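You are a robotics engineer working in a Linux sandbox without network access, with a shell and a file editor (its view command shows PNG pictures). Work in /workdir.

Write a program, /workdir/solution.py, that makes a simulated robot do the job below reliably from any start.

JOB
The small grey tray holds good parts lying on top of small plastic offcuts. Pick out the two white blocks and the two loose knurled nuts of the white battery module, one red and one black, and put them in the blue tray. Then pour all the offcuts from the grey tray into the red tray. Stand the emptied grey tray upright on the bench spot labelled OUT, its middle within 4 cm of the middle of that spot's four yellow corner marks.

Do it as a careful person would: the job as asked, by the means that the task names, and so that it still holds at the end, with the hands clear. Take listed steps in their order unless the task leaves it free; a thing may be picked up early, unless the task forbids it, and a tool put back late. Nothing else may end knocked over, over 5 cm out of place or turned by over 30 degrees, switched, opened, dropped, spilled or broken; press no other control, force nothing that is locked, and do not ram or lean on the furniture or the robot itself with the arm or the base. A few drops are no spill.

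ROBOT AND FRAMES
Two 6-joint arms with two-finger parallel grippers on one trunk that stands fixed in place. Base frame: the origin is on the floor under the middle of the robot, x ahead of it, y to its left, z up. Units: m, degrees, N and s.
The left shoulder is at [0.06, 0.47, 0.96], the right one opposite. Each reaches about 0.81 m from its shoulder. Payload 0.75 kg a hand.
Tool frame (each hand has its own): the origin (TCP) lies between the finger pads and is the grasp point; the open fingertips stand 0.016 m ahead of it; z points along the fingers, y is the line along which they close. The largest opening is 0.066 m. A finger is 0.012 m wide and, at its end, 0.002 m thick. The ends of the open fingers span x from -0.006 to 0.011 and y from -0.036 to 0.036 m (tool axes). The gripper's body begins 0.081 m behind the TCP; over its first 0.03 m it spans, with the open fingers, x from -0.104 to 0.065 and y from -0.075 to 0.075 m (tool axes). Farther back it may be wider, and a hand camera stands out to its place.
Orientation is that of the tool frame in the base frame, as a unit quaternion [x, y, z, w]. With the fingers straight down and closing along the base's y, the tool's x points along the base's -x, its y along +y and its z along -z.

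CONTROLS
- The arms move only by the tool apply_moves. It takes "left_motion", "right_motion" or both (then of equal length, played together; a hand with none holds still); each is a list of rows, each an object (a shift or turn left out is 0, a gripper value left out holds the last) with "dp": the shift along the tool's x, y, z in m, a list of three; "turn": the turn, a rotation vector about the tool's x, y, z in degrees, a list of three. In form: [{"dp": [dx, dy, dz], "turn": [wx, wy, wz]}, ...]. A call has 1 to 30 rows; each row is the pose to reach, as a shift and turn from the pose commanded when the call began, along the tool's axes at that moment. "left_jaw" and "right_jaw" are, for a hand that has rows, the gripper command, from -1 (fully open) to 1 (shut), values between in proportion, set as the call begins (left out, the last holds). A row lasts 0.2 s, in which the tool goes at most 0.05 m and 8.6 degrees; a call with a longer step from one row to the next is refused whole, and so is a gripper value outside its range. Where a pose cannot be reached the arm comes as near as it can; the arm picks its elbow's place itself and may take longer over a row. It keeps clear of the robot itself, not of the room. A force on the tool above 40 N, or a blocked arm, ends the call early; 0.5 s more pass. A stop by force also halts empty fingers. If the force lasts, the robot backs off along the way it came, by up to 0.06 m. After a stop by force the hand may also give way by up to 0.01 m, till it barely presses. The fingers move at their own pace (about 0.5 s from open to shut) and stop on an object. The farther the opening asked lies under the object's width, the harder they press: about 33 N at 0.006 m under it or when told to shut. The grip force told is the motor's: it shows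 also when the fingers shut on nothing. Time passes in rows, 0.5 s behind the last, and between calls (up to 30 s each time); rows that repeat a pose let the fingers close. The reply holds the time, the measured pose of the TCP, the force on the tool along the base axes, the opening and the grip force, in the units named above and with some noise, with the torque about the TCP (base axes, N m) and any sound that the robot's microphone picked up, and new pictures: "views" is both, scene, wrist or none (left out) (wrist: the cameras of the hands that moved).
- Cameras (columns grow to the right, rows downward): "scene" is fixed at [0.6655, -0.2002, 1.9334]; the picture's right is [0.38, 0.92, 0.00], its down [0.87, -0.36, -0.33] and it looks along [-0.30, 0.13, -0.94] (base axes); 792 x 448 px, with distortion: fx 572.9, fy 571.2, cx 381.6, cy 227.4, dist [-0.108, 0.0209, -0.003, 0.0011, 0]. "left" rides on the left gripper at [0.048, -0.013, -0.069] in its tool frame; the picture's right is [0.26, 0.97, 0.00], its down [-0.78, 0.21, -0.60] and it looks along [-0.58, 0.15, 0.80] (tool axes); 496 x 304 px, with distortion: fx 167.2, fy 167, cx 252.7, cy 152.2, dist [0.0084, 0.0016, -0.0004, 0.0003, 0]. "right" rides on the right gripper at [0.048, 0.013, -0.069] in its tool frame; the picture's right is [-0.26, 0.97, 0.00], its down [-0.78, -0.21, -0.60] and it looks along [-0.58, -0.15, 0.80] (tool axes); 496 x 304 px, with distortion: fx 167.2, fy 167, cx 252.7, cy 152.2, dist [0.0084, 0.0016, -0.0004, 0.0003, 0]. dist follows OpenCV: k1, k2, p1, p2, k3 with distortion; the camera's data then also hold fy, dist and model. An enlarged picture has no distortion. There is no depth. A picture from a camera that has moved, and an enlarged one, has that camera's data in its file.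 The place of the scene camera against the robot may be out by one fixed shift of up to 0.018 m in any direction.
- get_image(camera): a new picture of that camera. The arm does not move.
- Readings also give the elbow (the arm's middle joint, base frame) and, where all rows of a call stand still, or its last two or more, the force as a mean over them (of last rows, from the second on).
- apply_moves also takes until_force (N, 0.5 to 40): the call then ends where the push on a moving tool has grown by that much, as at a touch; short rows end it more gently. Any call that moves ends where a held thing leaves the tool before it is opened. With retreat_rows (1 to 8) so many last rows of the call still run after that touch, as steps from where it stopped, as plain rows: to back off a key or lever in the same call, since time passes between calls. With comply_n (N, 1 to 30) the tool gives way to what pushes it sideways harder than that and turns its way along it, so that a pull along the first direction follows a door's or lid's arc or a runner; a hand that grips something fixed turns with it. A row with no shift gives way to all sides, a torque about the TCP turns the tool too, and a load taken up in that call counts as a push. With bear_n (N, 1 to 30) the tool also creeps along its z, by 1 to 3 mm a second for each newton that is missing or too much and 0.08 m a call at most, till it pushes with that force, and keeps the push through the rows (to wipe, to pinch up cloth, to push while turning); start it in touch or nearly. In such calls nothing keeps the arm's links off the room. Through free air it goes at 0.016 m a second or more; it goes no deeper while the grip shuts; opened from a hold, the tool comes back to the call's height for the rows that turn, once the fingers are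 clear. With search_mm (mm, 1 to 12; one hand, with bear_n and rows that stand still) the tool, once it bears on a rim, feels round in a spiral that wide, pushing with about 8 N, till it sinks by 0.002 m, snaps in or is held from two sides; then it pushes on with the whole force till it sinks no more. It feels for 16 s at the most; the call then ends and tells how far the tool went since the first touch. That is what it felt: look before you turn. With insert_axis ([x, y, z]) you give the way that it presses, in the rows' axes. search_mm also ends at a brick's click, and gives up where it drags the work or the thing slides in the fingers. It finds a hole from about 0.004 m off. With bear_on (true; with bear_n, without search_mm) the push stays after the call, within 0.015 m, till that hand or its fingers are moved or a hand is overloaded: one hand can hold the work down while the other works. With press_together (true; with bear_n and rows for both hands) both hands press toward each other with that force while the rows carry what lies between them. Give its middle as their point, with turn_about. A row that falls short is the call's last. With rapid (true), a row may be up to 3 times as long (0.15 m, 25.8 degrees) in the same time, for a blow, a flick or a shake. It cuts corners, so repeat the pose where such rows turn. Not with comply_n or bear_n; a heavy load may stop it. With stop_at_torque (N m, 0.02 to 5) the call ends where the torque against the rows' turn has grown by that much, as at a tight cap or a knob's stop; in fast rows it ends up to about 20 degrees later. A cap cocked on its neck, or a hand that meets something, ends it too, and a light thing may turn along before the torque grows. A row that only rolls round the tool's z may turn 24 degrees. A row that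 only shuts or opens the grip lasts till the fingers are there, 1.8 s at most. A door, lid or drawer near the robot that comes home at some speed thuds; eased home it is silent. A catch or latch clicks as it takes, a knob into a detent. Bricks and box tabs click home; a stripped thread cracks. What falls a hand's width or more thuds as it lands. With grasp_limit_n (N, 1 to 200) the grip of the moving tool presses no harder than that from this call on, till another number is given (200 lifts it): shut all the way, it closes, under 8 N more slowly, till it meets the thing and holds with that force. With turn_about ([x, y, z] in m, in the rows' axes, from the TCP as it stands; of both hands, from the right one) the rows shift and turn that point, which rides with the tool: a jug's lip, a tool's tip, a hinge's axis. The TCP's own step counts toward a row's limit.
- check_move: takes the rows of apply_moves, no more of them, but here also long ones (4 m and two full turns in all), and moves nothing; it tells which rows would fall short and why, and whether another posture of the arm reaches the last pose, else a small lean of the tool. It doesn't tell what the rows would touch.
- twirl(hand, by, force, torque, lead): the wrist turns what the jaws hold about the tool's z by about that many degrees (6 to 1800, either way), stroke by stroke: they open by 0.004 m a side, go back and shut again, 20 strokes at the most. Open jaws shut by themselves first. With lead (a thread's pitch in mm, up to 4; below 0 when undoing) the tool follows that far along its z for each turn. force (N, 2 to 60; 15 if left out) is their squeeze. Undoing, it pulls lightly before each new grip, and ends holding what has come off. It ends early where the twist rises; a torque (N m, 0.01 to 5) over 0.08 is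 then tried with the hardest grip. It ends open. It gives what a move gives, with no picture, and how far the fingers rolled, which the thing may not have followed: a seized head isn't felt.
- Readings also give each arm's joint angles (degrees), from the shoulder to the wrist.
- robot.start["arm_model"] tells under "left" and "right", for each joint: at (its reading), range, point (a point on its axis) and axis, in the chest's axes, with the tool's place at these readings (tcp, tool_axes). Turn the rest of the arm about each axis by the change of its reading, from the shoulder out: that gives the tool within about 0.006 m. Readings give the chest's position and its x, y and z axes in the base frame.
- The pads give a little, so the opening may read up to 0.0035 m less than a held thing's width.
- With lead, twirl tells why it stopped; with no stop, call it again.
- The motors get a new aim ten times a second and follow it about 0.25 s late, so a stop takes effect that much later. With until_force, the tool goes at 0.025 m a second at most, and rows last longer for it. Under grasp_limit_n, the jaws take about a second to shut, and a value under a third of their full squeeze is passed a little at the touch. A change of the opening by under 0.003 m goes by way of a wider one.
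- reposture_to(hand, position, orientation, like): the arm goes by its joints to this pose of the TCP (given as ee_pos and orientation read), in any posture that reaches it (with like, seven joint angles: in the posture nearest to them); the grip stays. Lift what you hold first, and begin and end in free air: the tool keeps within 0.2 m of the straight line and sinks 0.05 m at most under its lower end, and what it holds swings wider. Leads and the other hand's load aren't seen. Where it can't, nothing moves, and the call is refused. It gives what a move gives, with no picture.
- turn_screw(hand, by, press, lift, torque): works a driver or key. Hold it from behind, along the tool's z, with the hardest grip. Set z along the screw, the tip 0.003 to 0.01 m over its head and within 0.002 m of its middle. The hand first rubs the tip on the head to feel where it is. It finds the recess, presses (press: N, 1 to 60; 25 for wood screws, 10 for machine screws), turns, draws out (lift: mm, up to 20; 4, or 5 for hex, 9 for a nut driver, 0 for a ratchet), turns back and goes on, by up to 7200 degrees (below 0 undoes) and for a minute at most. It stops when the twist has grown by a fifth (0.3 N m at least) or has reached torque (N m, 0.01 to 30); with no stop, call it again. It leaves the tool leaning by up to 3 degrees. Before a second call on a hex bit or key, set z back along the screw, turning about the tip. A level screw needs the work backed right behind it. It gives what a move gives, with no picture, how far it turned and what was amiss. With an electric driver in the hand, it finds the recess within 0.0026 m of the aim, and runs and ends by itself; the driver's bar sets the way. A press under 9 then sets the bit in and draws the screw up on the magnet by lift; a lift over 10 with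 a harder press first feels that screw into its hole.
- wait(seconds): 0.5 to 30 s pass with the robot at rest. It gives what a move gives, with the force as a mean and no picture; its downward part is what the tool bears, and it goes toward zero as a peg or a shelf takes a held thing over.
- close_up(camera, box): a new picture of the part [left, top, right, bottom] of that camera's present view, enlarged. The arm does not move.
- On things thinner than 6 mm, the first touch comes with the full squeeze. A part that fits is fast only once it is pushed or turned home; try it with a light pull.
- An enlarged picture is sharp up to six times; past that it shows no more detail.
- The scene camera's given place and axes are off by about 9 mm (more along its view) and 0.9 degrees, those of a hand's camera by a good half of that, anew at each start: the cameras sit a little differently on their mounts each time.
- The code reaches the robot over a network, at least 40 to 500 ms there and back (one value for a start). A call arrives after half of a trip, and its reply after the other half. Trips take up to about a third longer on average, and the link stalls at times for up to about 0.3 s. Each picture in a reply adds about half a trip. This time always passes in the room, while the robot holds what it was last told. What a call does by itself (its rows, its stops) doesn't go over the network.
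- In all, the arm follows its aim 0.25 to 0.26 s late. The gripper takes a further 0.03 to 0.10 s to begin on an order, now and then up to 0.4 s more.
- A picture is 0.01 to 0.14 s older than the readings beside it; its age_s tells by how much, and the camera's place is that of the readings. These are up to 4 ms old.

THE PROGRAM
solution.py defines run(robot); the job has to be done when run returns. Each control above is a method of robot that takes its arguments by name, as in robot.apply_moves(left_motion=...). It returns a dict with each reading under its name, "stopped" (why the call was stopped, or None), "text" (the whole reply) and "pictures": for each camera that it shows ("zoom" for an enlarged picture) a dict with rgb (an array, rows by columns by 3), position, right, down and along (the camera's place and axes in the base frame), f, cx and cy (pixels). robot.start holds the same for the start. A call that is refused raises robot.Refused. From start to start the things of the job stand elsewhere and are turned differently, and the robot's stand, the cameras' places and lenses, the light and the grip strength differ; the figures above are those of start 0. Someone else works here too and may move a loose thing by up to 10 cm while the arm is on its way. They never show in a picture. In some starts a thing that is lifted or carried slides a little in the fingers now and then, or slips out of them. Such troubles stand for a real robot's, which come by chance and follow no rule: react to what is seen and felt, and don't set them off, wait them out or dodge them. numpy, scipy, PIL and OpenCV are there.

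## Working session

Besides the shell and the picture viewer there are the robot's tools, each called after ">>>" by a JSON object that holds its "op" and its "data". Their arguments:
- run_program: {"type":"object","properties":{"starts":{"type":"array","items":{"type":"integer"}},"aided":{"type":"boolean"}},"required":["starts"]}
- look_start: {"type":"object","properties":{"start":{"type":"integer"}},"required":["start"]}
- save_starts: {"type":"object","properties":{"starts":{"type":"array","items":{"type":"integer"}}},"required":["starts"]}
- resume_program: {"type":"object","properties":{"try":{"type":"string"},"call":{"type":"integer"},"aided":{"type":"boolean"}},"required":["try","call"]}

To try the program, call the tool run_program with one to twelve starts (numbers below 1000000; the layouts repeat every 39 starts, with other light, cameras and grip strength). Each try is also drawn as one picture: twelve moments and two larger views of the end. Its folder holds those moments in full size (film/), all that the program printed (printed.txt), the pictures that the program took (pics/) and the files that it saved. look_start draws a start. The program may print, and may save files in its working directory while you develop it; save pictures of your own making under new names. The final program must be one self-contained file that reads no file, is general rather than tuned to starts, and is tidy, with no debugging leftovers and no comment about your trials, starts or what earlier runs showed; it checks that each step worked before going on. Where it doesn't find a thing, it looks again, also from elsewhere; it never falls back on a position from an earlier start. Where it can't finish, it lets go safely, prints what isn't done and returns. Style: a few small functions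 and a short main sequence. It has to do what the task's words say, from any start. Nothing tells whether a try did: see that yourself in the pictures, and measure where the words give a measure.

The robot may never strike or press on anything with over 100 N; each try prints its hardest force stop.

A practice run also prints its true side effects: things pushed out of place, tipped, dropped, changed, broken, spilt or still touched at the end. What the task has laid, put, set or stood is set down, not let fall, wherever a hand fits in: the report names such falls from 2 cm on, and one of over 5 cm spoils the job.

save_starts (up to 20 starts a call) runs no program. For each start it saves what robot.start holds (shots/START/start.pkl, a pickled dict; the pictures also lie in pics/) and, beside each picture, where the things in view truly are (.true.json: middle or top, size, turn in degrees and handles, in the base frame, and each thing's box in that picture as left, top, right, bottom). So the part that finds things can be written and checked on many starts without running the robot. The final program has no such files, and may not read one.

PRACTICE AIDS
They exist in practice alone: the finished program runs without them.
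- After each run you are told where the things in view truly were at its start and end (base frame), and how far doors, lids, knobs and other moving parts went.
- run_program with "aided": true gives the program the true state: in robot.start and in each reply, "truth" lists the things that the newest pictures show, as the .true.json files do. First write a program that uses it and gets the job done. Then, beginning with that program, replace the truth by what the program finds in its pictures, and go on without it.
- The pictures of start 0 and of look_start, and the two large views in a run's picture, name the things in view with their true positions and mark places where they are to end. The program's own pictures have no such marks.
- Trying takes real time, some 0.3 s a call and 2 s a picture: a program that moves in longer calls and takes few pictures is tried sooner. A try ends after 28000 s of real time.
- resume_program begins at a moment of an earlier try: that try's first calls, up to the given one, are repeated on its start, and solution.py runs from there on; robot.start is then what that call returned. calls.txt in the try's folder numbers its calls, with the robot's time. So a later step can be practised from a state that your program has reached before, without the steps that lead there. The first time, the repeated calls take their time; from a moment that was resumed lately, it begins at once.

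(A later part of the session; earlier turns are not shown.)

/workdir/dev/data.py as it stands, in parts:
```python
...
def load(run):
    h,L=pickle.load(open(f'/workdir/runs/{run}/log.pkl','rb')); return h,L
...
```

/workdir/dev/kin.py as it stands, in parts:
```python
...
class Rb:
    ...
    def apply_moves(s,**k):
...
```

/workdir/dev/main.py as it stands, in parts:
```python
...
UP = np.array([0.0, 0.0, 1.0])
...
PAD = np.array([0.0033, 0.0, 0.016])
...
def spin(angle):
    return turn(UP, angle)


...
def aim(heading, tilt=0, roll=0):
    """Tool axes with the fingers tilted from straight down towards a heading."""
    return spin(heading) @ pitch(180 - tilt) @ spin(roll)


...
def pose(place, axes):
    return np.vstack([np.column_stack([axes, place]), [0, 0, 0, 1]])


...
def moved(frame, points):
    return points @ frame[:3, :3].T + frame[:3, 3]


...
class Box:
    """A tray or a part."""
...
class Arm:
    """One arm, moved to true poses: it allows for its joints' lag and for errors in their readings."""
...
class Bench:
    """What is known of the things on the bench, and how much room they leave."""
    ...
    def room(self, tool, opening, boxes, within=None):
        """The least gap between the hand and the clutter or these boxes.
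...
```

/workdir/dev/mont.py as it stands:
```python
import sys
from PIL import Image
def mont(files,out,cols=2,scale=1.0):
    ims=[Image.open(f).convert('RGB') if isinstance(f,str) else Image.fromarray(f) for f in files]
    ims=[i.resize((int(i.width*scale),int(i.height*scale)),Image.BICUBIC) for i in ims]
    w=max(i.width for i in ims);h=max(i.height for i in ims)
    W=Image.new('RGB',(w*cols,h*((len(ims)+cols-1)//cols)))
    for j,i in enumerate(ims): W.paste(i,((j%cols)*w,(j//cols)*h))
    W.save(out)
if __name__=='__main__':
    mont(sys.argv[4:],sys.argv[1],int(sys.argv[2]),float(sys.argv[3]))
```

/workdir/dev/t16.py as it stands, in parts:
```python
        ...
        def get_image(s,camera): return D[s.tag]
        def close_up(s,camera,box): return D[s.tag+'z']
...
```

>>> {"op": "run_program", "data": {"starts": [141]}}

```text
start 141: the program ran to its end; ended at 190 s after 120 calls; force stops 0; side effects: spacer tipped; picture: runs/035_start141/film.png
truly, at the start (base frame, m): spacer block middle [0.37, 0.066, 0.9], turned 90.0 degrees; busbar tray top [0.41, -0.181, 0.884], turned -65.0 degrees; spacer block middle [0.37, 0.135, 0.898], turned 89.0 degrees; knurled terminal nut middle [0.386, 0.098, 0.894], turned 89.0 degrees; knurled terminal nut middle [0.354, 0.099, 0.894], turned 92.0 degrees; scrap tray middle [0.37, 0.1, 0.9], turned 90.0 degrees; reject tray middle [0.326, 0.393, 0.9], turned -74.0 degrees; plastic offcut middle [0.385, 0.075, 0.887], turned 90.0 degrees; plastic offcut middle [0.385, 0.12, 0.887], turned 110.0 degrees; plastic offcut middle [0.355, 0.075, 0.887], turned 130.0 degrees; plastic offcut middle [0.355, 0.12, 0.887], turned 150.0 degrees; outfeed spot top [0.59, 0.13, 0.88], turned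 90.0 degrees; sponge middle [0.55, -0.375, 0.896]; knurled terminal nut middle [0.554, 0.4, 0.946], turned -87.0 degrees; busbar tray middle [0.41, -0.181, 0.89], turned -65.0 degrees
truly, at the end (base frame, m): spacer block middle [0.418, -0.14, 0.894], turned 125.0 degrees; busbar tray top [0.41, -0.181, 0.884], turned -65.0 degrees; spacer block middle [0.385, -0.176, 0.904], turned -70.0 degrees; knurled terminal nut middle [0.357, -0.132, 0.891], turned 35.0 degrees; knurled terminal nut middle [0.402, -0.105, 0.891], turned 44.0 degrees; scrap tray middle [0.588, 0.128, 0.9], turned 91.0 degrees; reject tray middle [0.326, 0.393, 0.9], turned -74.0 degrees; plastic offcut middle [0.305, 0.396, 0.887], turned -17.0 degrees; plastic offcut middle [0.33, 0.329, 0.887], turned -16.0 degrees; plastic offcut middle [0.34, 0.276, 0.887], turned 56.0 degrees; plastic offcut middle [0.388, 0.281, 0.887], turned -134.0 degrees; outfeed spot top [0.59, 0.13, 0.88], turned 90.0 degrees; knurled terminal nut middle [0.546, 0.54, 0.946], turned -87.0 degrees; battery module middle [0.55, 0.47, 0.913], turned -87.0 degrees; knurled terminal nut middle [0.554, 0.4, 0.946], turned -87.0 degrees
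truly, parts that move: test button slides from 0 (shut) to 3 (open) mm: -0 at the start, -0 to -0 on the way, -0 at the end; probe switch turns from 0 (shut) to 90 (open) degrees: 0 at the start, 0 to 0 on the way, 0 at the end; test range dial turns from 0 (shut) to 90 (open) degrees: 0 at the start, 0 to 0 on the way, 0 at the end
calls 120 clock 190.1
```

```bash
cd /workdir && cat runs/035_start141/log.txt | cut -c1-200; cat dev/show.py
```

```text
#1 2s jump [ 250.  620. 1150.] h38 t0 err [-2.5 -1.8  6.1] [-0.  -1.3 -0.1] F[9 6 9] 
#2 4s jump [ 250. -620. 1150.] h-38 t0 err [-3.3  2.7  6.5] [ 0.2 -1.3 -0.4] F[ 9 -6 11] 
#3 4s discover blue[ 408. -180.]115 grey[360. 100.]95 red[306. 390.]105 spot [574. 134.] 
#4 8s jump [362.5 100.  980. ] h0 t0 err [-0.  -0.4  1.5] [ 0.1  0.  -0.3] F[-11  14  -3] 
#5 8s calibrate [ 49.2 -10.7 -66.3] 
#6 10s move [362.5 100.2 980. ] h5 t0 err [-0.9 -0.3 -1.3] [-0.1  0.2  0.1] F[ 2 -3  5] w66.0 
#7 10s fit_tray grey[368.5  95.1]95 off [-0.2 -0.4  0.1  0.5 -0.6 -0. ] 
#8 13s move [ 510.3  175.6 1068.2] h-33 t15 err [0.4 1.6 1.7] [-0.3 -0.2 -0.2] F[-21  13 -12] w66.0 
#9 13s align shift [ 16. -12.   0.] spot [590. 122. 880.] 
#10 17s move [ 321.2  -81.3 1059.9] h-4 t35 err [-1.  -0.  -2.2] [ 0.2  0.4 -0.1] F[-5 10 -1] w66.0 
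#11 17s fit_tray blue[ 404.7 -181. ]114 off [-0.6  0.  -0.3  1.7  0.7  4.8] 
#12 17s fit_tray blue[ 405.3 -181.5]113 off [-0.7  0.  -0.3  1.8  0.5  5. ] 
#13 20s move [371.   95.3 980.1] h5 t0 err [-1.5  1.1 -2.2] [-0.1  0.2  0.1] F[ 2 -2  4] w66.0 
#14 20s fit_tray grey[367.6  98.1]88 off [-0.5 -0.1 -0.4  1.4  0.6  5.7] 
#15 20s fit_tray grey[367.1  97.1]89 off [-0.5  0.1 -0.2  1.6  0.5  5.4] 
#15 20s find_parts block[366.6  62.6]-90 block[366.4 128.9]-90 
#15 20s find_parts red nut[383.4  94.7]0 
#15 20s find_parts black nut[351.   95.7]0 
#15 20s plan_grasp [366.6  61.4 912.9] h-90 t10 o34 
#17 26s move [366.6  61.4 951.2] h-90 t10 err [ 2.9 -0.3 -0.9] [-0.1  0.3  0. ] F[-12  13  -1] w34.0 
#18 26s fit_tray grey[368.6  99.3]88 off [-0.7  0.1 -0.3  1.6  0.6  5.3] 
#18 26s find_parts block[367.7  64.5]-90 
#19 28s move [367.7  63.3 919.9] h-90 t10 err [-0.4 -1.   1. ] [-0.2 -0.1  0.3] F[ 2 -2  7] w34.0 
#20 29s move [367.7  63.3 912.9] h-90 t10 err [-0.4 -0.9 -0.2] [ 0.3 -0.3 -0.1] F[ 2 -2  6] w34.0 
#21 31s grip 0.0 -> 25.0 [367.5  63.  911.3] h-90 t10 
#22 32s move [367.5  63.  960.3] h-90 t10 err [2.8 1.4 1.3] [-0.1  0.2 -0.2] F[ 0 -1 -9] w25.0 
#22 32s plan_drop [ 408.5 -134.2  915.6] h-60 t40 
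#23 35s move [ 408.5 -134.2  945.6] h-60 t40 err [-1.1  0.3 -3.6] [0.2 0.5 0.2] F[-14  24  -2] w25.0 
#24 35s fit_tray blue[ 406.7 -180.9]113 off [-0.8  0.3 -0.5  1.7  0.7  5.2] 
#25 36s move [ 410.1 -133.5  922.6] h-60 t40 err [-1.   1.2 -6.1] [-0.1  0.5  0.2] F[ 4 -9  4] w25.0 
#26 37s move [ 410.1 -133.5  915.6] h-60 t40 err [-0.7 -0.6  1.3] [ 0.2  0.1 -0.1] F[-4  5  3] w25.0 
#27 38s grip 36.0 -> 36.0 [ 410.2 -134.   915.8] h-60 t40 
#28 40s move [ 410.2 -134.   945.5] h-60 t40 err [-0.  -0.5 -3.2] [ 0.2  0.4 -0.1] F[ 0 -1 -8] w36.0 
#28 40s let_go  
#29 43s move [ 319.8  -81.3 1059.4] h-5 t35 err [ 0.7 -0.2  1.5] [ 0.1  0.1 -0.1] F[ 11 -23   5] w66.0 
#30 43s fit_tray blue[ 404.2 -183.5]113 off [-0.8  0.3 -0.5  1.8  0.7  5.5] 
#31 43s fit_tray blue[ 404.8 -183.9]113 off [-0.8  0.2 -0.4  1.8  0.6  5.5] 
#31 43s find_parts block[ 413.5 -143.1]-56 
#32 47s move [371.1  99.2 980. ] h-2 t0 err [-2.4 -2.4  4.4] [ 0.3 -0.4 -0.1] F[1 0 5] w66.0 
#33 47s fit_tray grey[366.4  97.5]88 off [-0.7  0.2 -0.5  1.6  0.6  5.7] 
#34 47s fit_tray grey[366.3  97.5]88 off [-0.7  0.2 -0.4  1.5  0.5  5.8] 
#34 47s find_parts block[365.8 129.7]-90 
#34 47s find_parts red nut[382.2  95. ]-45 
#34 47s find_parts black nut[350.2  95.4]0 
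#34 47s plan_grasp [365.8 126.4 912.5] h-90 t0 o34 
#35 52s move [365.8 126.4 950. ] h-90 t0 err [4.1 0.8 2.7] [-0.4 -0.2 -0.5] F[ 14 -15   1] w34.0 
#36 52s fit_tray grey[366.5  97.9]88 off [-0.8  0.2 -0.5  1.8  0.7  5.5] 
#36 52s find_parts block[366.7 130. ]-90 
#37 54s move [366.7 126.7 919.5] h-90 t0 err [-2.8  1.  -0.8] [0.3 0.3 0.2] F[ 2 -1  5] w34.0 
#38 55s move [366.7 126.7 912.5] h-90 t0 err [ 0.3  0.  -0.8] [-0.  -0.   0.3] F[ 2 -2  6] w34.0 
#39 56s grip 0.0 -> 25.2 [367.  126.9 911.3] h-90 t0 
#40 57s move [367.  126.9 960.3] h-90 t0 err [ 3.4 -0.7  2.4] [-0.1 -0.3 -0.2] F[ 1 -2 -8] w25.2 
#40 57s plan_drop [ 385.  -176.   917.3] h-63 t50 
#41 61s move [ 385.  -176.   949.3] h-63 t50 err [-0.8  0.8 -4.4] [0.1 0.7 0.1] F[-13  23  -1] w25.2 
#42 61s fit_tray None off [-0.8  0.2 -0.5  1.8  0.7  5.5] 
#44 66s move [ 318.3  -84.  1059.4] h-5 t35 err [ 0.6 -0.1 -0.9] [-0.1  0.   0.2] F[ 10 -21   3] w25.2 
#45 66s fit_tray blue[ 403.6 -184.3]113 off [-0.8  0.3 -0.6  1.8  0.7  5.5] 
#45 66s plan_drop [ 383.9 -176.4  917.3] h-63 t50 
#46 71s move [ 383.9 -176.4  949.3] h-63 t50 err [-0.5 -0.8 -4.3] [0.1 0.  0.1] F[-13  26  -2] w25.0 
#47 71s fit_tray None off [-0.8  0.3 -0.6  1.8  0.7  5.5] 
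#48 72s move [ 383.9 -176.4  924.3] h-63 t50 err [-0.3  1.2  2.5] [-0.   0.2  0.1] F[ 1 -2  5] w25.0 
#49 74s move [ 383.9 -176.4  917.3] h-63 t50 err [ 0.9 -0.6  4.7] [-0.2 -0.4  0. ] F[ 1 -4  8] w25.0 
#50 75s grip 36.0 -> 36.0 [ 384.2 -176.   916.5] h-63 t50 
#51 76s move [ 384.2 -176.   944.5] h-63 t50 err [ 0.7 -0.3 -6.1] [-0.1  0.5  0.2] F[ 0 -1 -7] w36.0 
#51 76s let_go  
#52 80s move [ 317.3  -84.2 1059.4] h-5 t35 err [-1.3  0.   2.9] [0.2 0.  0.1] F[ 11 -25   4] w66.0 
#53 80s fit_tray blue[ 403.3 -184.4]113 off [-0.8  0.3 -0.6  1.8  0.8  5.6] 
#54 80s fit_tray blue[ 403.8 -185.1]113 off [-0.9  0.3 -0.5  1.8  0.7  5.6] 
#54 80s find_parts block[ 412.7 -144.3]-56 block[ 390.1 -188.9]27 
#55 84s move [369.   97.8 980. ] h-2 t0 err [-1.1  1.5 -0.3] [0.4 0.  0. ] F[ 0 -1  4] w66.0 
#56 84s fit_tray grey[365.9  98. ]88 off [-0.8  0.2 -0.6  1.7  0.8  5.6] 
#57 84s fit_tray grey[365.9  98.1]88 off [-0.8  0.3 -0.6  1.7  0.8  5.6] 
#57 84s find_parts red nut[381.8  95.5]-45 
#57 84s find_parts black nut[349.8  96. ]0 
#57 84s plan_grasp [380.8  95.5 907.9] h-2 t20 o37 
#58 87s move [380.8  95.5 951.8] h-2 t20 err [-0.4 -1.5  5.3] [ 0.8 -0.2 -0.1] F[ 12 -16   0] w37.1 
#59 87s fit_tray grey[366.7 100.7]87 off [-1.   0.3 -0.8  1.8  0.7  5.4] 
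#59 87s find_parts red nut[384.   98.1]0 
#60 89s move [383.   98.1 914.9] h-2 t20 err [-0.4 -1.  -2.7] [-0.  -0.3 -0.1] F[ 1 -2  6] w37.1 
#61 90s move [383.   98.1 907.9] h-2 t20 err [ 0.1 -0.4  1.6] [-0.3 -0.2 -0. ] F[-1  0  9] w36.9 
#62 91s grip 0.0 -> 25.0 [383.4  97.5 909.4] h-1 t20 
#63 92s move [383.4  97.5 960.4] h-1 t20 err [ 1.4  1.7 -1.5] [ 0.   0.3 -0.1] F[ 0 -2 -8] w25.0 
#63 92s plan_drop [ 348.1 -131.8  909.9] h-64 t30 
#64 96s move [ 348.1 -131.8  939.9] h-64 t30 err [-2.   2.7 -5.3] [ 0.2  0.8 -0. ] F[-14  25  -5] w25.0 
#65 96s fit_tray blue[ 404.7 -184.5]113 off [-1.   0.6 -0.9  1.9  0.7  5.5] 
#66 97s move [ 348.8 -131.5  916.9] h-64 t30 err [-0.9 -0.6 -4.7] [-0.1  0.3  0.2] F[ 2 -3  6] w25.0 
#67 98s move [ 348.8 -131.5  909.9] h-64 t30 err [ 1.5 -0.1  0.6] [ 0.2 -0.  -0.5] F[ 16 -30   0] w25.0 
#68 99s grip 36.0 -> 36.0 [ 350.3 -131.4  911.3] h-64 t30 
#69 100s move [ 350.3 -131.4  942. ] h-64 t30 err [-0.   1.  -1.6] [-0.   0.3 -0.1] F[ 1 -2 -8] w36.0 
#69 100s let_go  
#70 104s move [ 318.3  -84.6 1059.5] h-5 t35 err [-0.6  0.9  2.2] [0.1 0.  0.1] F[ 12 -23   5] w66.0 
#71 104s fit_tray blue[ 401.9 -186.9]112 off [-1.   0.6 -0.9  2.   0.7  5.6] 
#72 104s fit_tray blue[ 402.6 -187.4]112 off [-1.1  0.6 -0.9  1.9  0.7  5.6] 
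#72 104s find_parts block[ 411.9 -146.8]-57 block[ 388.9 -191.2]23 
#72 104s find_parts red nut[ 353.3 -136.6]-45 
#73 108s move [369.2 100.6 980. ] h-3 t0 err [ 3.5 -2.5 -1.7] [-0.1 -0.2 -0.2] F[ 0 -2  3] w66.0 
#74 108s fit_tray grey[366.8  96.4]88 off [-1.1  0.5 -0.9  1.9  0.7  5.6] 
#75 108s fit_tray grey[366.6  96.3]88 off [-1.   0.5 -0.9  1.8  0.7  5.7] 
#75 108s find_parts black nut[350.5  94.2]0 
#75 108s plan_grasp [353.8  94.1 907.5] h-2 t0 o37 
#76 111s move [353.8  94.1 950. ] h-2 t0 err [-0.  -0.4  7.1] [ 0.4 -0.6  0. ] F[ 14 -18   1] w37.1 
#77 111s fit_tray grey[367.8  96.1]88 off [-1.1  0.5 -0.9  1.9  0.5  5.6] 
#77 111s find_parts black nut[351.7  94. ]0 
#78 113s move [355.   93.9 914.5] h-2 t0 err [-0.8 -0.2 -1.9] [0.  0.2 0.3] F[ 0 -2  6] w37.1 
#79 114s move [355.   93.9 907.5] h-2 t0 err [ 0.1 -0.6  0.1] [-0.1  0.2  0.2] F[ 7 -8 15] w36.4 
#80 115s grip 0.0 -> 23.5 [356.1  92.7 907.5] h-2 t0 
#81 116s move [356.1  92.7 958.5] h-2 t0 err [-0.3  1.4  1.7] [ 0.2 -0.2 -0. ] F[ 1  0 -8] w22.3 
#81 116s plan_drop [ 389.5 -100.6  911.7] h-60 t30 
#82 120s move [ 389.5 -100.6  941.7] h-60 t30 err [-0.1  0.8 -2.2] [-0.1  0.  -0. ] F[-13  22  -3] w21.9 
#83 120s fit_tray blue[ 403.1 -184.8]113 off [-1.2  0.6 -1.   2.   0.6  5.7] 
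#84 121s move [389.5 -98.1 918.7] h-60 t30 err [-1.8  1.2 -5.9] [0.2 0.9 0. ] F[ 16 -28   0] w21.9 
#85 122s move [389.5 -98.1 911.7] h-60 t30 err [0.9 0.3 0.3] [-0.2  0.   0. ] F[ 14 -23  -1] w21.9 
#86 123s grip 32.9 -> 33.0 [390.6 -97.5 910. ] h-59 t30 
#87 124s move [390.6 -97.5 942. ] h-59 t30 err [ 0.8 -0.9  1.2] [-0.1 -0.5 -0.1] F[ 1 -1 -8] w33.0 
#87 124s let_go  
#88 128s move [ 316.9  -84.6 1059.4] h-5 t35 err [-2.1  0.8 -2.5] [-1.   0.3 -0.1] F[  8 -16   0] w66.0 
#89 128s fit_tray blue[ 401.1 -187.8]112 off [-1.2  0.6 -0.9  2.   0.7  5.7] 
#90 128s fit_tray blue[ 401.4 -188. ]112 off [-1.2  0.6 -0.9  2.   0.7  5.7] 
#90 128s find_parts block[ 410.6 -147.4]-58 block[ 387.9 -191.9]24 
#90 128s find_parts red nut[ 352.2 -137.3]0 
#90 128s find_parts black nut[ 398.8 -112. ]0 
#92 134s move [ 264.5  378.9 1149.1] h15 t0 err [-4.8  0.5  5.5] [ 0.9 -0.9  0.2] F[ 9 -5  6] w66.0 
#93 134s fit_tray red[326.9 384.2]103 off [-1.3  0.8 -1.4  2.2  0.9  5.5] 
#94 139s move [370.3  96.  980. ] h-2 t0 err [ 3.8 -0.2  2.6] [ 0.1 -0.2  0.2] F[-12  15  -5] w66.0 
#95 139s fit_tray grey[367.3  96.7]88 off [-1.2  0.7 -1.4  2.1  0.9  5.6] 
#96 139s fit_tray grey[367.1  96.6]88 off [-1.2  0.7 -1.3  2.   0.8  5.7] 
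#96 139s plan_pinch [374.3 154.8 916. ] h-2 t50 cpu 2.7
#97 145s move [374.3 154.8 950.5] h-2 t50 err [-1.8 -1.6  2.5] [ 0.5  0.2 -0.8] F[  7 -12  -3] w18.0 
#98 145s fit_tray grey[370.8  96.4]89 off [-1.4  0.6 -1.4  2.   0.7  5.2] 
#99 147s move [376.9 154.8 923. ] h-1 t50 err [-0.7  0.4 -0.9] [ 0.  -0.   0.4] F[-1 -2  6] w18.0 
#100 148s move [376.9 154.8 916. ] h-1 t50 err [ 0.3  0.8 -0.9] [-0.4  0.1 -0.1] F[-2  2  5] w18.0 
#101 149s grip 0.0 -> 2.0 [377.9 155.3 914.6] h-1 t50 
#102 153s move [331.5 417.4 972.6] h8 t50 err [ 1.7 -0.1  8. ] [ 0.8 -1.3 -0.6] F[ 9 -8  0] w2.0 
#103 153s look_for False red[326.9 384.2]103 
#105 160s move [ 351.6  281.3 1054.4] h-15 t92 err [ 1.7 -1.7  2.5] [-0.1 -0.1 -1.1] F[-2 11  2] w2.0 
#106 162s move [ 351.6  281.3 1054.4] h-15 t92 err [-0.5  0.9 -0.7] [ 0.  -0.1 -0.1] F[-3 11  2] w2.0 
#108 170s move [331.5 417.4 972.6] h8 t50 err [-0.1 -0.3  0.7] [-0.  0.  0.] F[-3 -2  6] w2.0 
#109 174s move [596.  181.1 944.6] h0 t50 err [-0.1 -0.7 -3.6] [-0.2  0.1  0.3] F[-14   9   1] w2.0 
#110 175s move [596.  181.1 921.6] h0 t50 err [-1.7 -1.4 -1.8] [ 0.2  0.3 -0.1] F[ 2 -3  6] w2.0 
#111 176s move [596.  181.1 914.6] h0 t50 err [0.6 0.  3.3] [ 0.3 -0.4 -0.1] F[ 0 -3  7] w2.0 
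#112 177s grip 13.0 -> 12.9 [595.9 182.8 913.5] h1 t50 
#113 178s move [595.9 182.8 960.6] h1 t50 err [ 1.  -0.6  0.1] [ 0.3 -0.2  0.1] F[ 0 -1 -8] w12.9 
#113 178s let_go  
#114 181s move [564.3 140.8 974.7] h-7 t20 err [-0.7 -0.9  0.1] [-0.3 -0.3  0.2] F[-21  13  -5] w66.0 
#115 181s fit_tray grey[588.5 120.7]89 off [-1.4  0.6 -1.4  2.1  0.6  5.2] 
#116 181s fit_tray grey[588.7 121.1]89 off [-1.4  0.7 -1.4  2.2  0.5  5.3] 
#118 188s move [ 250.  620. 1150.] h38 t0 err [-1.8 -1.8  2.7] [ 0.1 -0.5  0.6] F[ -7  -6 -10] w66.0 
#120 190s move [ 250.  620. 1150.] h38 t0 err [0.8 2.6 1.2] [-0.  -0.3 -0.5] F[-6 -3 -3] w66.0 
"""show.py cols scale run:call,call ..."""
import sys,pickle; sys.path.insert(0,'/workdir/dev')
from mont import mont
ims=[]
for a in sys.argv[3:]:
    run,ids=a.split(':'); L=pickle.load(open(f'/workdir/runs/{run}/log.pkl','rb'))[1]
    ims+=[list(L[int(i)-1][2]['pictures'].values())[0]['rgb'] for i in ids.split(',')]
mont(ims,'/workdir/dev/a.png',int(sys.argv[1]),float(sys.argv[2]))
```

```bash
cd /workdir && python dev/show.py 3 0.85 035_start141:36,42,47,18,24,54
```

```text
(no output)
```

View /workdir/dev/a.png

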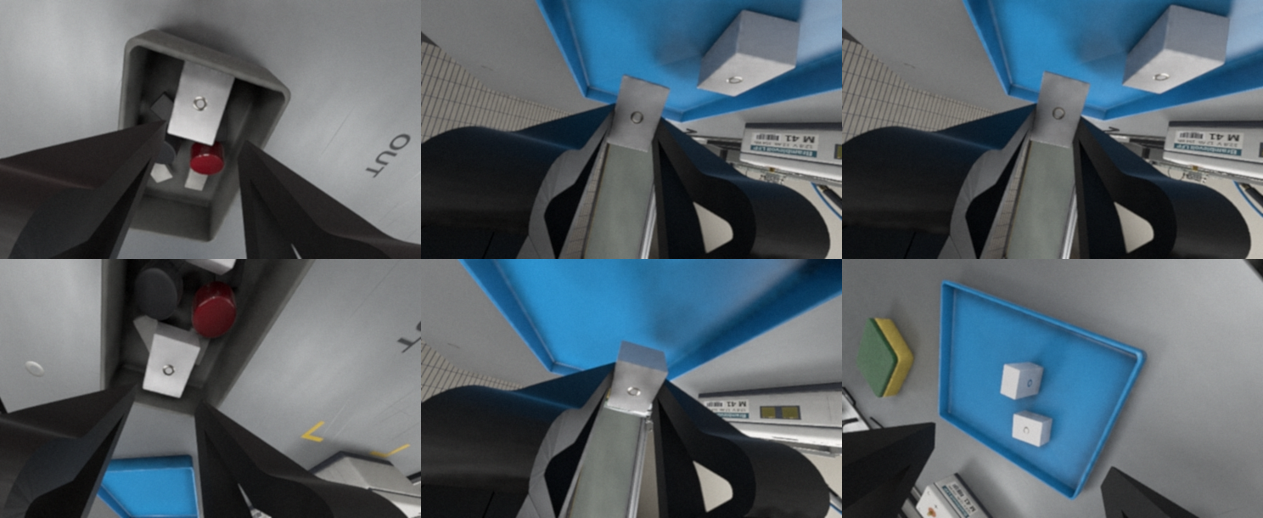

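```bash
cd /workdir && cat dev/kin.py; grep -h -E "plan_grasp|plan_drop" runs/02[6-9]*/log.txt runs/030*/log.txt 2>/dev/null | wc -l; ls runs | wc -l
```

```text
"""Whole runs on an ideal arm with true perception: kin.py moved? seeds layouts..."""
import sys,pickle,time; sys.path.insert(0,'/workdir/dev')
import main; from main import *
np.set_printoptions(precision=0,suppress=True,linewidth=200)
S=pickle.load(open('/workdir/dev/t14.pkl','rb')); TR=pickle.load(open('/workdir/dev/layouts.pkl','rb'))
main.LAG[:]=0; W={}
class Dummy:
    def hide(s,*a): pass
class Rb:
    class Refused(Exception): pass
    def __init__(s,i): s.start=pickle.load(open(f'/workdir/shots/{i}/start.pkl','rb')); s.r=dict(s.start,stopped=None,text=''); s.arms={h:Arm(s,h) for h in('left','right')}; s.q={h:a.joints for h,a in s.arms.items()}; s.rows=0
    def put(s,h,T,like):
        a=s.arms[h]; s.q[h]=q=a.inverse(T,like); s.r=dict(s.r); s.r.update({h+'_ee_pos':T[:3,3],h+'_orientation':Rotation.from_matrix(T[:3,:3]).as_quat(),h+'_joint angles':np.insert(q*a.mirror,2,0)}); return s.r
    def reposture_to(s,hand,position,orientation,like): return s.put(hand,pose(position,Rotation.from_quat(orientation).as_matrix()),np.delete(like,2)*s.arms[hand].mirror)
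    def apply_moves(s,**k):
        h='left' if 'left_motion' in k else 'right'; T0=s.arms[h].forward(s.q[h])
        for row in k[h+'_motion']: s.put(h,T0@pose(row['dp'],turn(row['turn'],1)),s.q[h]); s.rows+=1
        if h+'_jaw' in k:
            w=(1-k[h+'_jaw'])/2*JAW; s.r[h+'_grip_force']=33*(w==0)
            if w==0:
                p=min(W['parts'],key=lambda p:apart(p.place,T0[:3,3])); w=.002
                if T0[2,3]<.9145 and apart(p.place,T0[:3,3])<.012: w=p.size[1]; W['parts'].remove(p)
            s.r[h+'_width']=w
        return s.r
def survey(b,arms):
    for a in arms: a.jump(a.rest)
    b.trays=dict(W['trays']); b.spot=W['spot']; b.clutter=W['clutter']
def calibrate(a): a.mount=np.eye(4)
def note_left(b,t,nl=Bench.note_left):
    nl(b,t)
    if t.kind=='grey': W['trays']['grey']=t
    else: W['parts'].append(Box(t.kind,t.place+rng.normal(0,.003,3),t.yaw,FLOOR))
noisy=lambda t:Box(t.kind,t.place+rng.normal(0,.001,3),t.yaw+rng.normal(0,1),t.place[2])
main.survey=survey; Arm.calibrate=calibrate; Arm.view=lambda a,p=None:Dummy(); Bench.view=lambda a,p=None:Dummy(); Bench.note_left=note_left
main.find_tray=lambda v,k,*a,**kw:noisy(W['trays'][k]); Arm.fit_tray=lambda a,v,t,*r:noisy(W['trays'][t.kind]); main.find_spot=lambda *a:W['spot']; main.is_littered=lambda *a:False
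main.find_parts=lambda v,k,c,h,t=None:[noisy(p) for p in W['parts'] if p.kind==k and t is not None and t.outside(p.place)<0]
def clear(a,b): return min(a.outside(moved(b.frame,grid((0,0),np.divide(b.size[:2],2),.005,0).reshape(-1,3))).min(),1)
for seed in range(*map(int,sys.argv[2].split(':'))):
  for i in map(int,sys.argv[3:]) if sys.argv[3:] else range(39):
    rng=np.random.default_rng([seed,i]); tr,spot,cl=S[i]; T=TR[i]
    W.update(trays={k:Box(k,T[n][:2],tr[k].yaw if k!='grey' else 90) for k,n in(('grey','scrap tray'),('blue','busbar tray'),('red','reject tray'))},spot=np.r_[T['outfeed spot'][:2],BENCH],clutter=cl.astype('f4')); note=''
    if sys.argv[1]!='none':
        k=sys.argv[1]; b=Bench(None); b.clutter=W['clutter']
        for _ in range(200):
            a=rng.uniform(0,360); d=rng.uniform(.04,.1)*spin(a)[:,0]; o=W['trays'][k]; n=Box(k,o.place+d,o.yaw+rng.uniform(-20,20))
            if all(clear(n,t)>.01 for t in [*W['trays'].values(),Box('grey',W['spot'],90)] if t.kind!=k or t.place[0]==W['spot'][0]) and b.to_clutter(moved(n.frame,n.corners())).min()>.01 and n.place[0]>.3: W['trays'][k]=n; note='%s %s %.0f'%(k,d[:2]*1e3,n.yaw); break
    g=W['trays']['grey']; W['parts']=[Box(k,moved(g.frame,np.array([y,-x,0])),g.yaw,z) for k,x,y,z in(('block',0,-.034,.889),('block',0,.035,.889),('red nut',.016,-.002,.887),('black nut',-.016,-.001,.887))]
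    out=[]; main.print=lambda *a:out.append(' '.join(map(str,a))[:70]); r=Rb(i); t0=time.time(); main.run(r)
    if out: print('\n',seed,i,note,dict(Counter(out)),flush=True)
    else: print('.',end='',flush=True)
219
129
```

```bash
cd /workdir && ls shots | head -50 | tr '\n' ' '; python - <<'E'
import json,glob
f=sorted(glob.glob('shots/3/*true.json')+glob.glob('shots/3/pics/*true.json'))
print(f)
print(open(f[0]).read()[:1500])
E
```

```text
0 1 10 11 12 13 14 15 16 17 18 19 2 20 21 22 23 24 25 26 27 28 29 3 30 31 32 33 34 35 36 37 38 39 4 40 41 42 43 44 45 46 47 48 49 5 50 51 52 53 ['shots/3/pics/000_left.true.json', 'shots/3/pics/000_right.true.json', 'shots/3/pics/000_scene.true.json']
{"time_s": 0.0, "things": [{"name": "spacer block", "centre": [0.42, -0.134, 0.9], "size": [0.036, 0.026, 0.02], "yaw": 90.0, "tilt": 0, "foot_top_z": [0.89, 0.91]}, {"name": "busbar tray", "top": [0.413, -0.44, 0.884], "size": [0.214, 0.144], "yaw": 91.0}, {"name": "spacer block", "centre": [0.42, -0.065, 0.898], "size": [0.04, 0.026, 0.018], "yaw": 89.0, "tilt": 13, "foot_top_z": [0.884, 0.911]}, {"name": "knurled terminal nut", "centre": [0.436, -0.102, 0.894], "size": [0.023, 0.023, 0.014], "yaw": 89.0, "tilt": 18, "foot_top_z": [0.883, 0.905]}, {"name": "knurled terminal nut", "centre": [0.404, -0.101, 0.894], "size": [0.023, 0.023, 0.014], "yaw": 92.0, "tilt": 16, "foot_top_z": [0.883, 0.905]}, {"name": "scrap tray", "centre": [0.42, -0.1, 0.9], "size": [0.12, 0.075, 0.04], "yaw": 90.0, "tilt": 0, "foot_top_z": [0.88, 0.92]}, {"name": "reject tray", "centre": [0.421, 0.259, 0.9], "size": [0.28, 0.17, 0.04], "yaw": -88.0, "tilt": 0, "foot_top_z": [0.88, 0.92], "box": [4, 21, 206, 147]}, {"name": "plastic offcut", "centre": [0.435, -0.125, 0.887], "size": [0.022, 0.014, 0.006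], "yaw": 90.0, "tilt": 0, "foot_top_z": [0.884, 0.89]}, {"name": "plastic offcut", "centre": [0.435, -0.08, 0.887], "size": [0.022, 0.014, 0.006], "yaw": 110.0, "tilt": 0, "foot_top_z": [0.884, 0.89]}, {"name": "plastic offcut", "centre": [0.405, -0.125, 0.887], "size": [0.022, 0.014, 0.006], "yaw": 130.0, "tilt": 0, "foot_top_z": [0.884, 0.89]}, {"name": "plastic offcut", "centre": [0.405, -0.08, 0.
```

```bash
cd /workdir/dev && sed -e 's/^def note_left(b,t,nl=Bench.note_left):/TL=[]\ndef note_left(b,t,nl=Bench.note_left):\n    a=[x for x in ARMS if x.held][0]; fr=a.tool@a.hold; tl=lambda T:np.degrees(np.arccos(np.clip(T[2,2],-1,1)))\n    if t.kind!="grey": TL.append("%s %2.0f(%2.0f)"%(t.kind[:3],tl(fr),180-tl(a.tool)))/' -e 's/^    for a in arms: a.jump(a.rest)/    ARMS[:]=arms\n    for a in arms: a.jump(a.rest)/' -e 's/^main.LAG\[:\]=0; W={}/main.LAG[:]=0; W={}; ARMS=[]/' -e "s/^    if out: print.*/    print(seed,i,note,'L' if g.place[1]>0 else 'R',*TL,dict(Counter(out)) or '',flush=True); TL.clear()/" -e '/^    else: print/d' kin.py > kin5.py && (python kin5.py none 0:1 $(seq 0 19) > k1.txt & python kin5.py none 0:1 $(seq 20 38) > k2.txt; wait; cat k1.txt k2.txt)
```

```text
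0 0  L blo 15(25) blo 15(25) red  5(15) bla 25(15) 
0 1  L blo 35(45) blo 30(40) red 25(35) bla 40(30) 
0 2  L blo 40(40) blo 35(35) red 20(30) bla 25(25) 
0 3  R blo  0( 0) blo  0( 0) red 10( 0) bla 10( 0) 
0 4  L blo 30(40) blo 40(40) red 30(40) bla 40(30) 
0 5  L blo 35(45) blo 45(45) red 15(35) bla 30(30) 
0 6  L blo 30(30) blo 20(30) red 15(25) bla 10(10) 
0 7  R blo  0( 0) blo  0( 0) red 10( 0) bla  0( 0) 
0 8  L blo 15(25) blo 20(30) red 20(30) bla 20(10) 
0 9  L blo 35(45) blo 50(50) red 15(35) bla 30(30) 
0 10  L blo 30(40) blo 35(45) red 15(35) bla 30(30) 
0 11  L blo 30(50) blo 40(50) red 20(40) bla 35(35) 
0 12  L blo 20(20) blo 20(20) red  5( 5) bla 15( 5) 
0 13  L blo 35(45) blo 30(40) red 20(40) bla 35(35) 
0 14  L blo 40(40) blo 35(45) red 10(30) bla 25(25) 
0 15  L blo 40(40) blo 40(40) red 10(30) bla 35(25) 
0 16  L blo 30(40) blo 40(40) red 40(50) bla 20(20) 
0 17  R blo  0( 0) blo  0( 0) red 20( 0) bla 10( 0) 
0 18  L blo 15(15) blo 15(15) red  5( 5) bla  0( 0) 
0 19  L blo 35(35) blo 25(35) red 15(25) bla 30(20) 
0 20  L blo 15(25) blo 30(30) red  5(15) bla 15(15) 
0 21  L blo 35(45) blo 45(45) red 15(35) bla 30(30) 
0 22  L blo 35(45) blo 45(45) red 25(45) bla 30(30) 
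0 23  L blo 30(40) blo 40(40) red 20(30) bla 25(25) 
0 24  L blo 20(40) blo 45(45) red 10(30) bla 40(30) 
0 25  L blo 40(50) blo 50(50) red 30(50) bla 10(40) 
0 26  L blo 40(40) blo 25(35) red 10(30) bla 25(25) 
0 27  L blo 15(15) blo 15(15) red  0(10) bla  0( 0) 
0 28  R blo  0( 0) blo  0( 0) red 10( 0) bla 10( 0) 
0 29  L blo 40(50) blo 40(50) red 25(45) bla 45(35) 
0 30  L blo 50(50) blo 45(45) red 20(40) bla 35(35) 
0 31  L blo  5(15) blo 15(25) red  0(10) bla 15( 5) 
0 32  L blo 10(20) blo 10(20) red  5(15) bla 15( 5) 
0 33  L blo 20(20) blo 25(25) red  5(15) bla 25(15) 
0 34  L blo 25(35) blo 35(35) red 20(30) bla 30(20) 
0 35  L blo 15(15) blo 10(20) red 10(10) bla  5( 5) 
0 36  L blo 30(40) blo 25(35) red 20(30) bla 30(20) 
0 37  R blo  0( 0) blo  0( 0) red 20( 0) bla  0( 0) 
0 38  R blo  0( 0) blo  0( 0) red 10( 0) bla 10( 0) 
```

```bash
cd /workdir/dev && cat > t51.py <<'E'
import sys,pickle; sys.path.insert(0,'/workdir/dev')
import main; from main import *
S=pickle.load(open('/workdir/dev/t14.pkl','rb'))
class Rb: start=pickle.load(open('/workdir/shots/24/start.pkl','rb'))
arm=Arm(Rb,'left'); b=Bench(None); tr,spot,cl=S[24]; b.clutter=cl.astype('f4'); b.trays=dict(tr); g=b.trays['grey']=Box('grey',(.37,.1),90)
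P=[Box(k,moved(g.frame,np.array([y,-x,0])),g.yaw,z) for k,x,y,z in(('block',0,-.034,.889),('block',0,.0325,.889),('red nut',.016,-.002,.887),('black nut',-.016,-.001,.887))]
for n,(part,others) in enumerate(((P[0],P[1:]),(P[1],P[2:]))):
  for off in (0,.004,.008):
    row=[]
    for tilt in (0,10,15,20,25,30):
        axes=aim(-90,tilt); touch=part.place+spin(-90)@(off,0,.0115); tool=pose(touch-axes@(PAD-UP*.004),axes)
        row.append('%d: '%tilt+'/'.join('%.1f'%(1e3*b.room(tool,.026+2*s,[*b.trays.values(),*others],g)) for s in (.0025,.004,.0055)))
    print(n,off,*row,sep='  ')
E
python t51.py; cd ..; grep -l "tipped" runs/*/printed.txt 2>/dev/null | head
```

```text
0  0  0: 5.2/3.7/3.4  10: 4.2/3.7/2.2  15: 4.0/2.7/2.2  20: 3.8/2.5/1.1  25: 2.7/1.8/1.0  30: 2.1/1.2/-0.2
0  0.004  0: 4.4/3.7/3.4  10: 4.2/3.7/2.2  15: 4.0/2.7/2.2  20: 3.8/2.5/1.1  25: 2.7/1.8/1.0  30: 2.1/1.2/-0.2
0  0.008  0: 1.5/1.5/1.5  10: 4.2/3.7/2.2  15: 4.0/2.7/2.2  20: 3.8/2.5/1.1  25: 2.7/1.8/1.0  30: 2.1/1.2/-0.2
1  0  0: 5.2/3.7/3.4  10: 4.2/3.7/2.2  15: 4.0/2.7/2.2  20: 3.8/2.5/1.1  25: 1.8/1.8/1.0  30: -0.1/-0.1/-0.2
1  0.004  0: 5.2/3.7/3.4  10: 4.2/3.7/2.2  15: 4.0/2.7/2.2  20: 3.8/2.5/1.1  25: 2.7/1.8/1.0  30: 2.1/1.2/-0.2
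1  0.008  0: 5.2/3.7/3.4  10: 4.2/3.7/2.2  15: 4.0/2.7/2.2  20: 3.8/2.5/1.1  25: 2.7/1.8/1.0  30: 2.1/1.2/-0.2
```

```bash
cd /workdir && python - <<'E'
import pickle,numpy as np
s,L=pickle.load(open('runs/035_start141/log.pkl','rb'))
n,k,o=L[101]
rows=k['left_motion']; print(n,len(rows),list(k))
for r in rows: print(np.round(r['dp'],4),np.round(r['turn'],1))
print(o['text'])
open('dev/carry.py','w').write('''import numpy as np
ROWS=%r
N=%d
def run(robot):
    r=robot.apply_moves(left_motion=ROWS[:N])
    print(r["text"][:700])
    robot.get_image(camera="left")
    robot.close_up(camera="scene", box=[330, 150, 630, 330])
''' % (rows,len(rows)))
E
cp dev/carry.py solution.py
```

```text
apply_moves 13 ['left_motion']
[-0.0342 -0.0089 -0.0264] [ 1.8 -1.4 -2.4]
[-0.0485 -0.0098 -0.0399] [ 1.9 -1.4 -2.4]
[-0.0478  0.0201 -0.0473] [ 0.5 -0.9 -2. ]
[-0.0545  0.0433 -0.0576] [-0.  -1.  -2.5]
[-0.0613  0.0663 -0.068 ] [-0.5 -1.1 -3. ]
[-0.0605  0.0883 -0.0708] [-0.5 -1.4 -3.3]
[-0.0592  0.1119 -0.0737] [-1.1 -1.5 -3.8]
[-0.0579  0.1355 -0.0766] [-1.6 -1.7 -4.3]
[-0.0553  0.1591 -0.079 ] [-2.2 -1.6 -5.1]
[-0.0514  0.1828 -0.0794] [-2.7 -1.8 -5.6]
[-0.0476  0.2063 -0.0798] [-3.3 -2.  -6.1]
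[-0.044   0.2297 -0.0803] [-3.8 -2.4 -6.6]
[-0.0407  0.253  -0.0809] [-4.4 -2.7 -7.1]
clock: 152.7
left_ee_pos: [0.3271, 0.4237, 0.9715]
left_orientation: [-0.122, 0.899, -0.003, 0.421]
left_ft_force: [8.7, -7.6, 0.4]
left_ft_torque: [0.29, 0.04, 0.26]
left_width: 0.002
left_grip_force: 24.0
left_joint angles: [29.7, -37.5, 0.0, 153.9, -56.2, 33.6, 85.2]
left_elbow: [-0.058, 0.5368, 1.234]
right_ee_pos: [0.2442, -0.6164, 1.1581]
right_orientation: [0.325, 0.946, -0.009, 0.017]
right_ft_force: [-0.9, -0.7, -1.2]
right_ft_torque: [-0.01, 0.02, -0.02]
right_width: 0.066
right_grip_force: 0.0
right_joint angles: [-38.3, -21.8, 0.0, 92.9, -0.3, 106.8, -0.6]
right_elbow: [0.0161, -0.4351, 1.2613]
left joints allow a turn about the tool's z of: [260.0, -90.0]
chest position: [-0.0001, -0.0002, 0.9599]
chest axes: [[1.0, 0.0, 0.0], [0.0, 1.0, 0.0], [0.0, 0.0, 1.0]]
```

>>> {"op": "resume_program", "data": {"try": "031_start141", "call": 100}}

```text
start 141: the program ran to its end; ended at 152 s after 3 calls; force stops 0; side effects: spacer tipped; scrap tray is still touched; picture: runs/036_start141/film.png
truly, at the start (base frame, m): spacer block middle [0.37, 0.066, 0.9], turned 90.0 degrees; busbar tray top [0.41, -0.181, 0.884], turned -65.0 degrees; spacer block middle [0.37, 0.135, 0.898], turned 89.0 degrees; knurled terminal nut middle [0.386, 0.098, 0.894], turned 89.0 degrees; knurled terminal nut middle [0.354, 0.099, 0.894], turned 92.0 degrees; scrap tray middle [0.37, 0.1, 0.9], turned 90.0 degrees; reject tray middle [0.326, 0.393, 0.9], turned -74.0 degrees; plastic offcut middle [0.385, 0.075, 0.887], turned 90.0 degrees; plastic offcut middle [0.385, 0.12, 0.887], turned 110.0 degrees; plastic offcut middle [0.355, 0.075, 0.887], turned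 130.0 degrees; plastic offcut middle [0.355, 0.12, 0.887], turned 150.0 degrees; outfeed spot top [0.59, 0.13, 0.88], turned 90.0 degrees; sponge middle [0.55, -0.375, 0.896]; knurled terminal nut middle [0.554, 0.4, 0.946], turned -87.0 degrees; busbar tray middle [0.41, -0.181, 0.89], turned -65.0 degrees
truly, at the end (base frame, m): spacer block middle [0.414, -0.138, 0.894], turned 121.0 degrees; busbar tray top [0.41, -0.181, 0.884], turned -65.0 degrees; spacer block middle [0.39, -0.185, 0.904], turned -79.0 degrees; knurled terminal nut middle [0.359, -0.128, 0.891], turned 37.0 degrees; knurled terminal nut middle [0.421, -0.09, 0.891], turned 33.0 degrees; scrap tray middle [0.33, 0.361, 0.96], turned 98.0 degrees; reject tray middle [0.326, 0.393, 0.9], turned -74.0 degrees; plastic offcut middle [0.347, 0.342, 0.948], turned 94.0 degrees; plastic offcut middle [0.343, 0.377, 0.948], turned 118.0 degrees; plastic offcut middle [0.318, 0.332, 0.948], turned 141.0 degrees; plastic offcut middle [0.313, 0.378, 0.947], turned 159.0 degrees; outfeed spot top [0.59, 0.13, 0.88], turned 90.0 degrees; knurled terminal nut middle [0.554, 0.4, 0.946], turned -87.0 degrees; battery module middle [0.55, 0.47, 0.913], turned -87.0 degrees; knurled terminal nut middle [0.546, 0.54, 0.946], turned -87.0 degrees; probe switch middle [0.72, 0.365, 0.93], turned to 0.0 degrees (shut 0.0, open 90.0)
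truly, parts that move: probe switch turns from 0 (shut) to 90 (open) degrees: 0 at the start, 0 to 0 on the way, 0 at the end
clock: 151.6
left_ee_pos: [0.3257, 0.4231, 0.969]
left_orientation: [-0.117, 0.9, -0.001, 0.42]
left_ft_force: [9.8, -7.8, 0.5]
left_ft_torque: [0.3, 0.05, 0.25]
left_width: 0.002
left_grip_force: 23.9
left_joint angles: [29.8, -37.3, 0.0, 154.4, -56.8, 33.3, 85.5]
left_elbow: [-0.0569, 0.537, 1.2349]
right_ee_pos: [0.2438, -0.6163, 1.1578]
right_orientation: [0.325, 0.946, -0.008, 0.017]
right_ft_force: [-0.7, -0.2, -0.1]
right_ft_torque: [-0.02, -0.01, 0.0]
right_width: 0.066
right_grip_force: 0.0
right_joint angles: [-38.3, -21.8, 0.0, 93.0, -0.2, 106.7, -0.6]
right_elbow: [0.0159, -0.4349, 1.261]
left joints allow a turn about the tool's z of: [260.0, -90.0]
chest position: [-0.0001, -0.
```

```bash
cd /workdir && cat > solution.py <<'E'
def run(robot):
    print(robot.start["text"][:900])
    robot.get_image(camera="left")
    robot.close_up(camera="scene", box=[330, 150, 630, 330])
E
```

```text
(no output)
```

>>> {"op": "resume_program", "data": {"try": "031_start141", "call": 101}}

```text
start 141: the program ran to its end; ended at 153 s after 2 calls; force stops 0; side effects: spacer tipped; scrap tray is still touched; picture: runs/037_start141/film.png
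truly, at the start (base frame, m): spacer block middle [0.37, 0.066, 0.9], turned 90.0 degrees; busbar tray top [0.41, -0.181, 0.884], turned -65.0 degrees; spacer block middle [0.37, 0.135, 0.898], turned 89.0 degrees; knurled terminal nut middle [0.386, 0.098, 0.894], turned 89.0 degrees; knurled terminal nut middle [0.354, 0.099, 0.894], turned 92.0 degrees; scrap tray middle [0.37, 0.1, 0.9], turned 90.0 degrees; reject tray middle [0.326, 0.393, 0.9], turned -74.0 degrees; plastic offcut middle [0.385, 0.075, 0.887], turned 90.0 degrees; plastic offcut middle [0.385, 0.12, 0.887], turned 110.0 degrees; plastic offcut middle [0.355, 0.075, 0.887], turned 130.0 degrees; plastic offcut middle [0.355, 0.12, 0.887], turned 150.0 degrees; outfeed spot top [0.59, 0.13, 0.88], turned 90.0 degrees; sponge middle [0.55, -0.375, 0.896]; knurled terminal nut middle [0.554, 0.4, 0.946], turned -87.0 degrees; busbar tray middle [0.41, -0.181, 0.89], turned -65.0 degrees
truly, at the end (base frame, m): spacer block middle [0.414, -0.138, 0.894], turned 121.0 degrees; busbar tray top [0.41, -0.181, 0.884], turned -65.0 degrees; spacer block middle [0.39, -0.185, 0.904], turned -79.0 degrees; knurled terminal nut middle [0.359, -0.128, 0.891], turned 37.0 degrees; knurled terminal nut middle [0.421, -0.09, 0.891], turned 33.0 degrees; scrap tray middle [0.327, 0.358, 0.961], turned 99.0 degrees; reject tray middle [0.326, 0.393, 0.9], turned -74.0 degrees; plastic offcut middle [0.345, 0.339, 0.949], turned 94.0 degrees; plastic offcut middle [0.34, 0.374, 0.948], turned 119.0 degrees; plastic offcut middle [0.316, 0.329, 0.949], turned 141.0 degrees; plastic offcut middle [0.309, 0.375, 0.947], turned 159.0 degrees; outfeed spot top [0.59, 0.13, 0.88], turned 90.0 degrees; knurled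 terminal nut middle [0.554, 0.4, 0.946], turned -87.0 degrees; battery module middle [0.55, 0.47, 0.913], turned -87.0 degrees; knurled terminal nut middle [0.546, 0.54, 0.946], turned -87.0 degrees; probe switch middle [0.72, 0.365, 0.93], turned to 0.0 degrees (shut 0.0, open 90.0)
truly, parts that move: probe switch turns from 0 (shut) to 90 (open) degrees: 0 at the start, 0 to 0 on the way, 0 at the end
clock: 152.1
left_ee_pos: [0.3224, 0.4206, 0.969]
left_orientation: [-0.123, 0.9, -0.005, 0.419]
left_ft_force: [8.9, -7.8, 0.0]
left_ft_torque: [0.27, 0.01, 0.2]
left_width: 0.002
left_grip_force: 24.0
left_joint angles: [31.5, -37.9, 0.0, 154.6, -56.5, 34.7, 86.9]
left_elbow: [-0.0571, 0.5419, 1.2332]
right_ee_pos: [0.2437, -0.6163, 1.1578]
right_orientation: [0.325, 0.946, -0.008, 0.017]
right_ft_force: [0.2, 0.2, -0.5]
right_ft_torque: [0.02, 0.0, 0.04]
right_width: 0.066
right_grip_force: 0.0
right_joint angles: [-38.3, -21.8, 0.0, 93.0, -0.2, 106.7, -0.6]
right_elbow: [0.016, -0.4351, 1.261]
left joints allow a turn about the tool's z of: [260.0, -90.0]
chest position: [-0.0001, -0.0002, 0.9599]
chest axes: [[1.0, 0.0, 0.0], [0.0, 1.0, 0.0], [0.0, 0.0, 1.0]]
```

```bash
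cd /workdir && python - <<'E'
import sys; sys.path.insert(0,'dev')
from PIL import Image
import numpy as np, glob
from mont import mont
f=lambda p:np.array(Image.open(p).convert('RGB').crop((250,170,630,400)).resize((760,460),Image.BICUBIC))
z=lambda p:np.array(Image.open(p).convert('RGB').resize((760,460),Image.BICUBIC))
print(glob.glob('runs/037_start141/pics/*png'))
mont([f('runs/031_start141/pics/122_scene.png'),z(glob.glob('runs/037_start141/pics/*zoom.png')[0]),z('runs/032_start141/pics/127_zoom.png'),z('runs/033_start141/pics/128_zoom.png')],'dev/a.png',2,0.9)
E
tail -3 runs/032_start141/calls.txt runs/033_start141/calls.txt
```

```text
['runs/037_start141/pics/125_zoom.png', 'runs/037_start141/pics/124_left.png']tail: option used in invalid context -- 3
```

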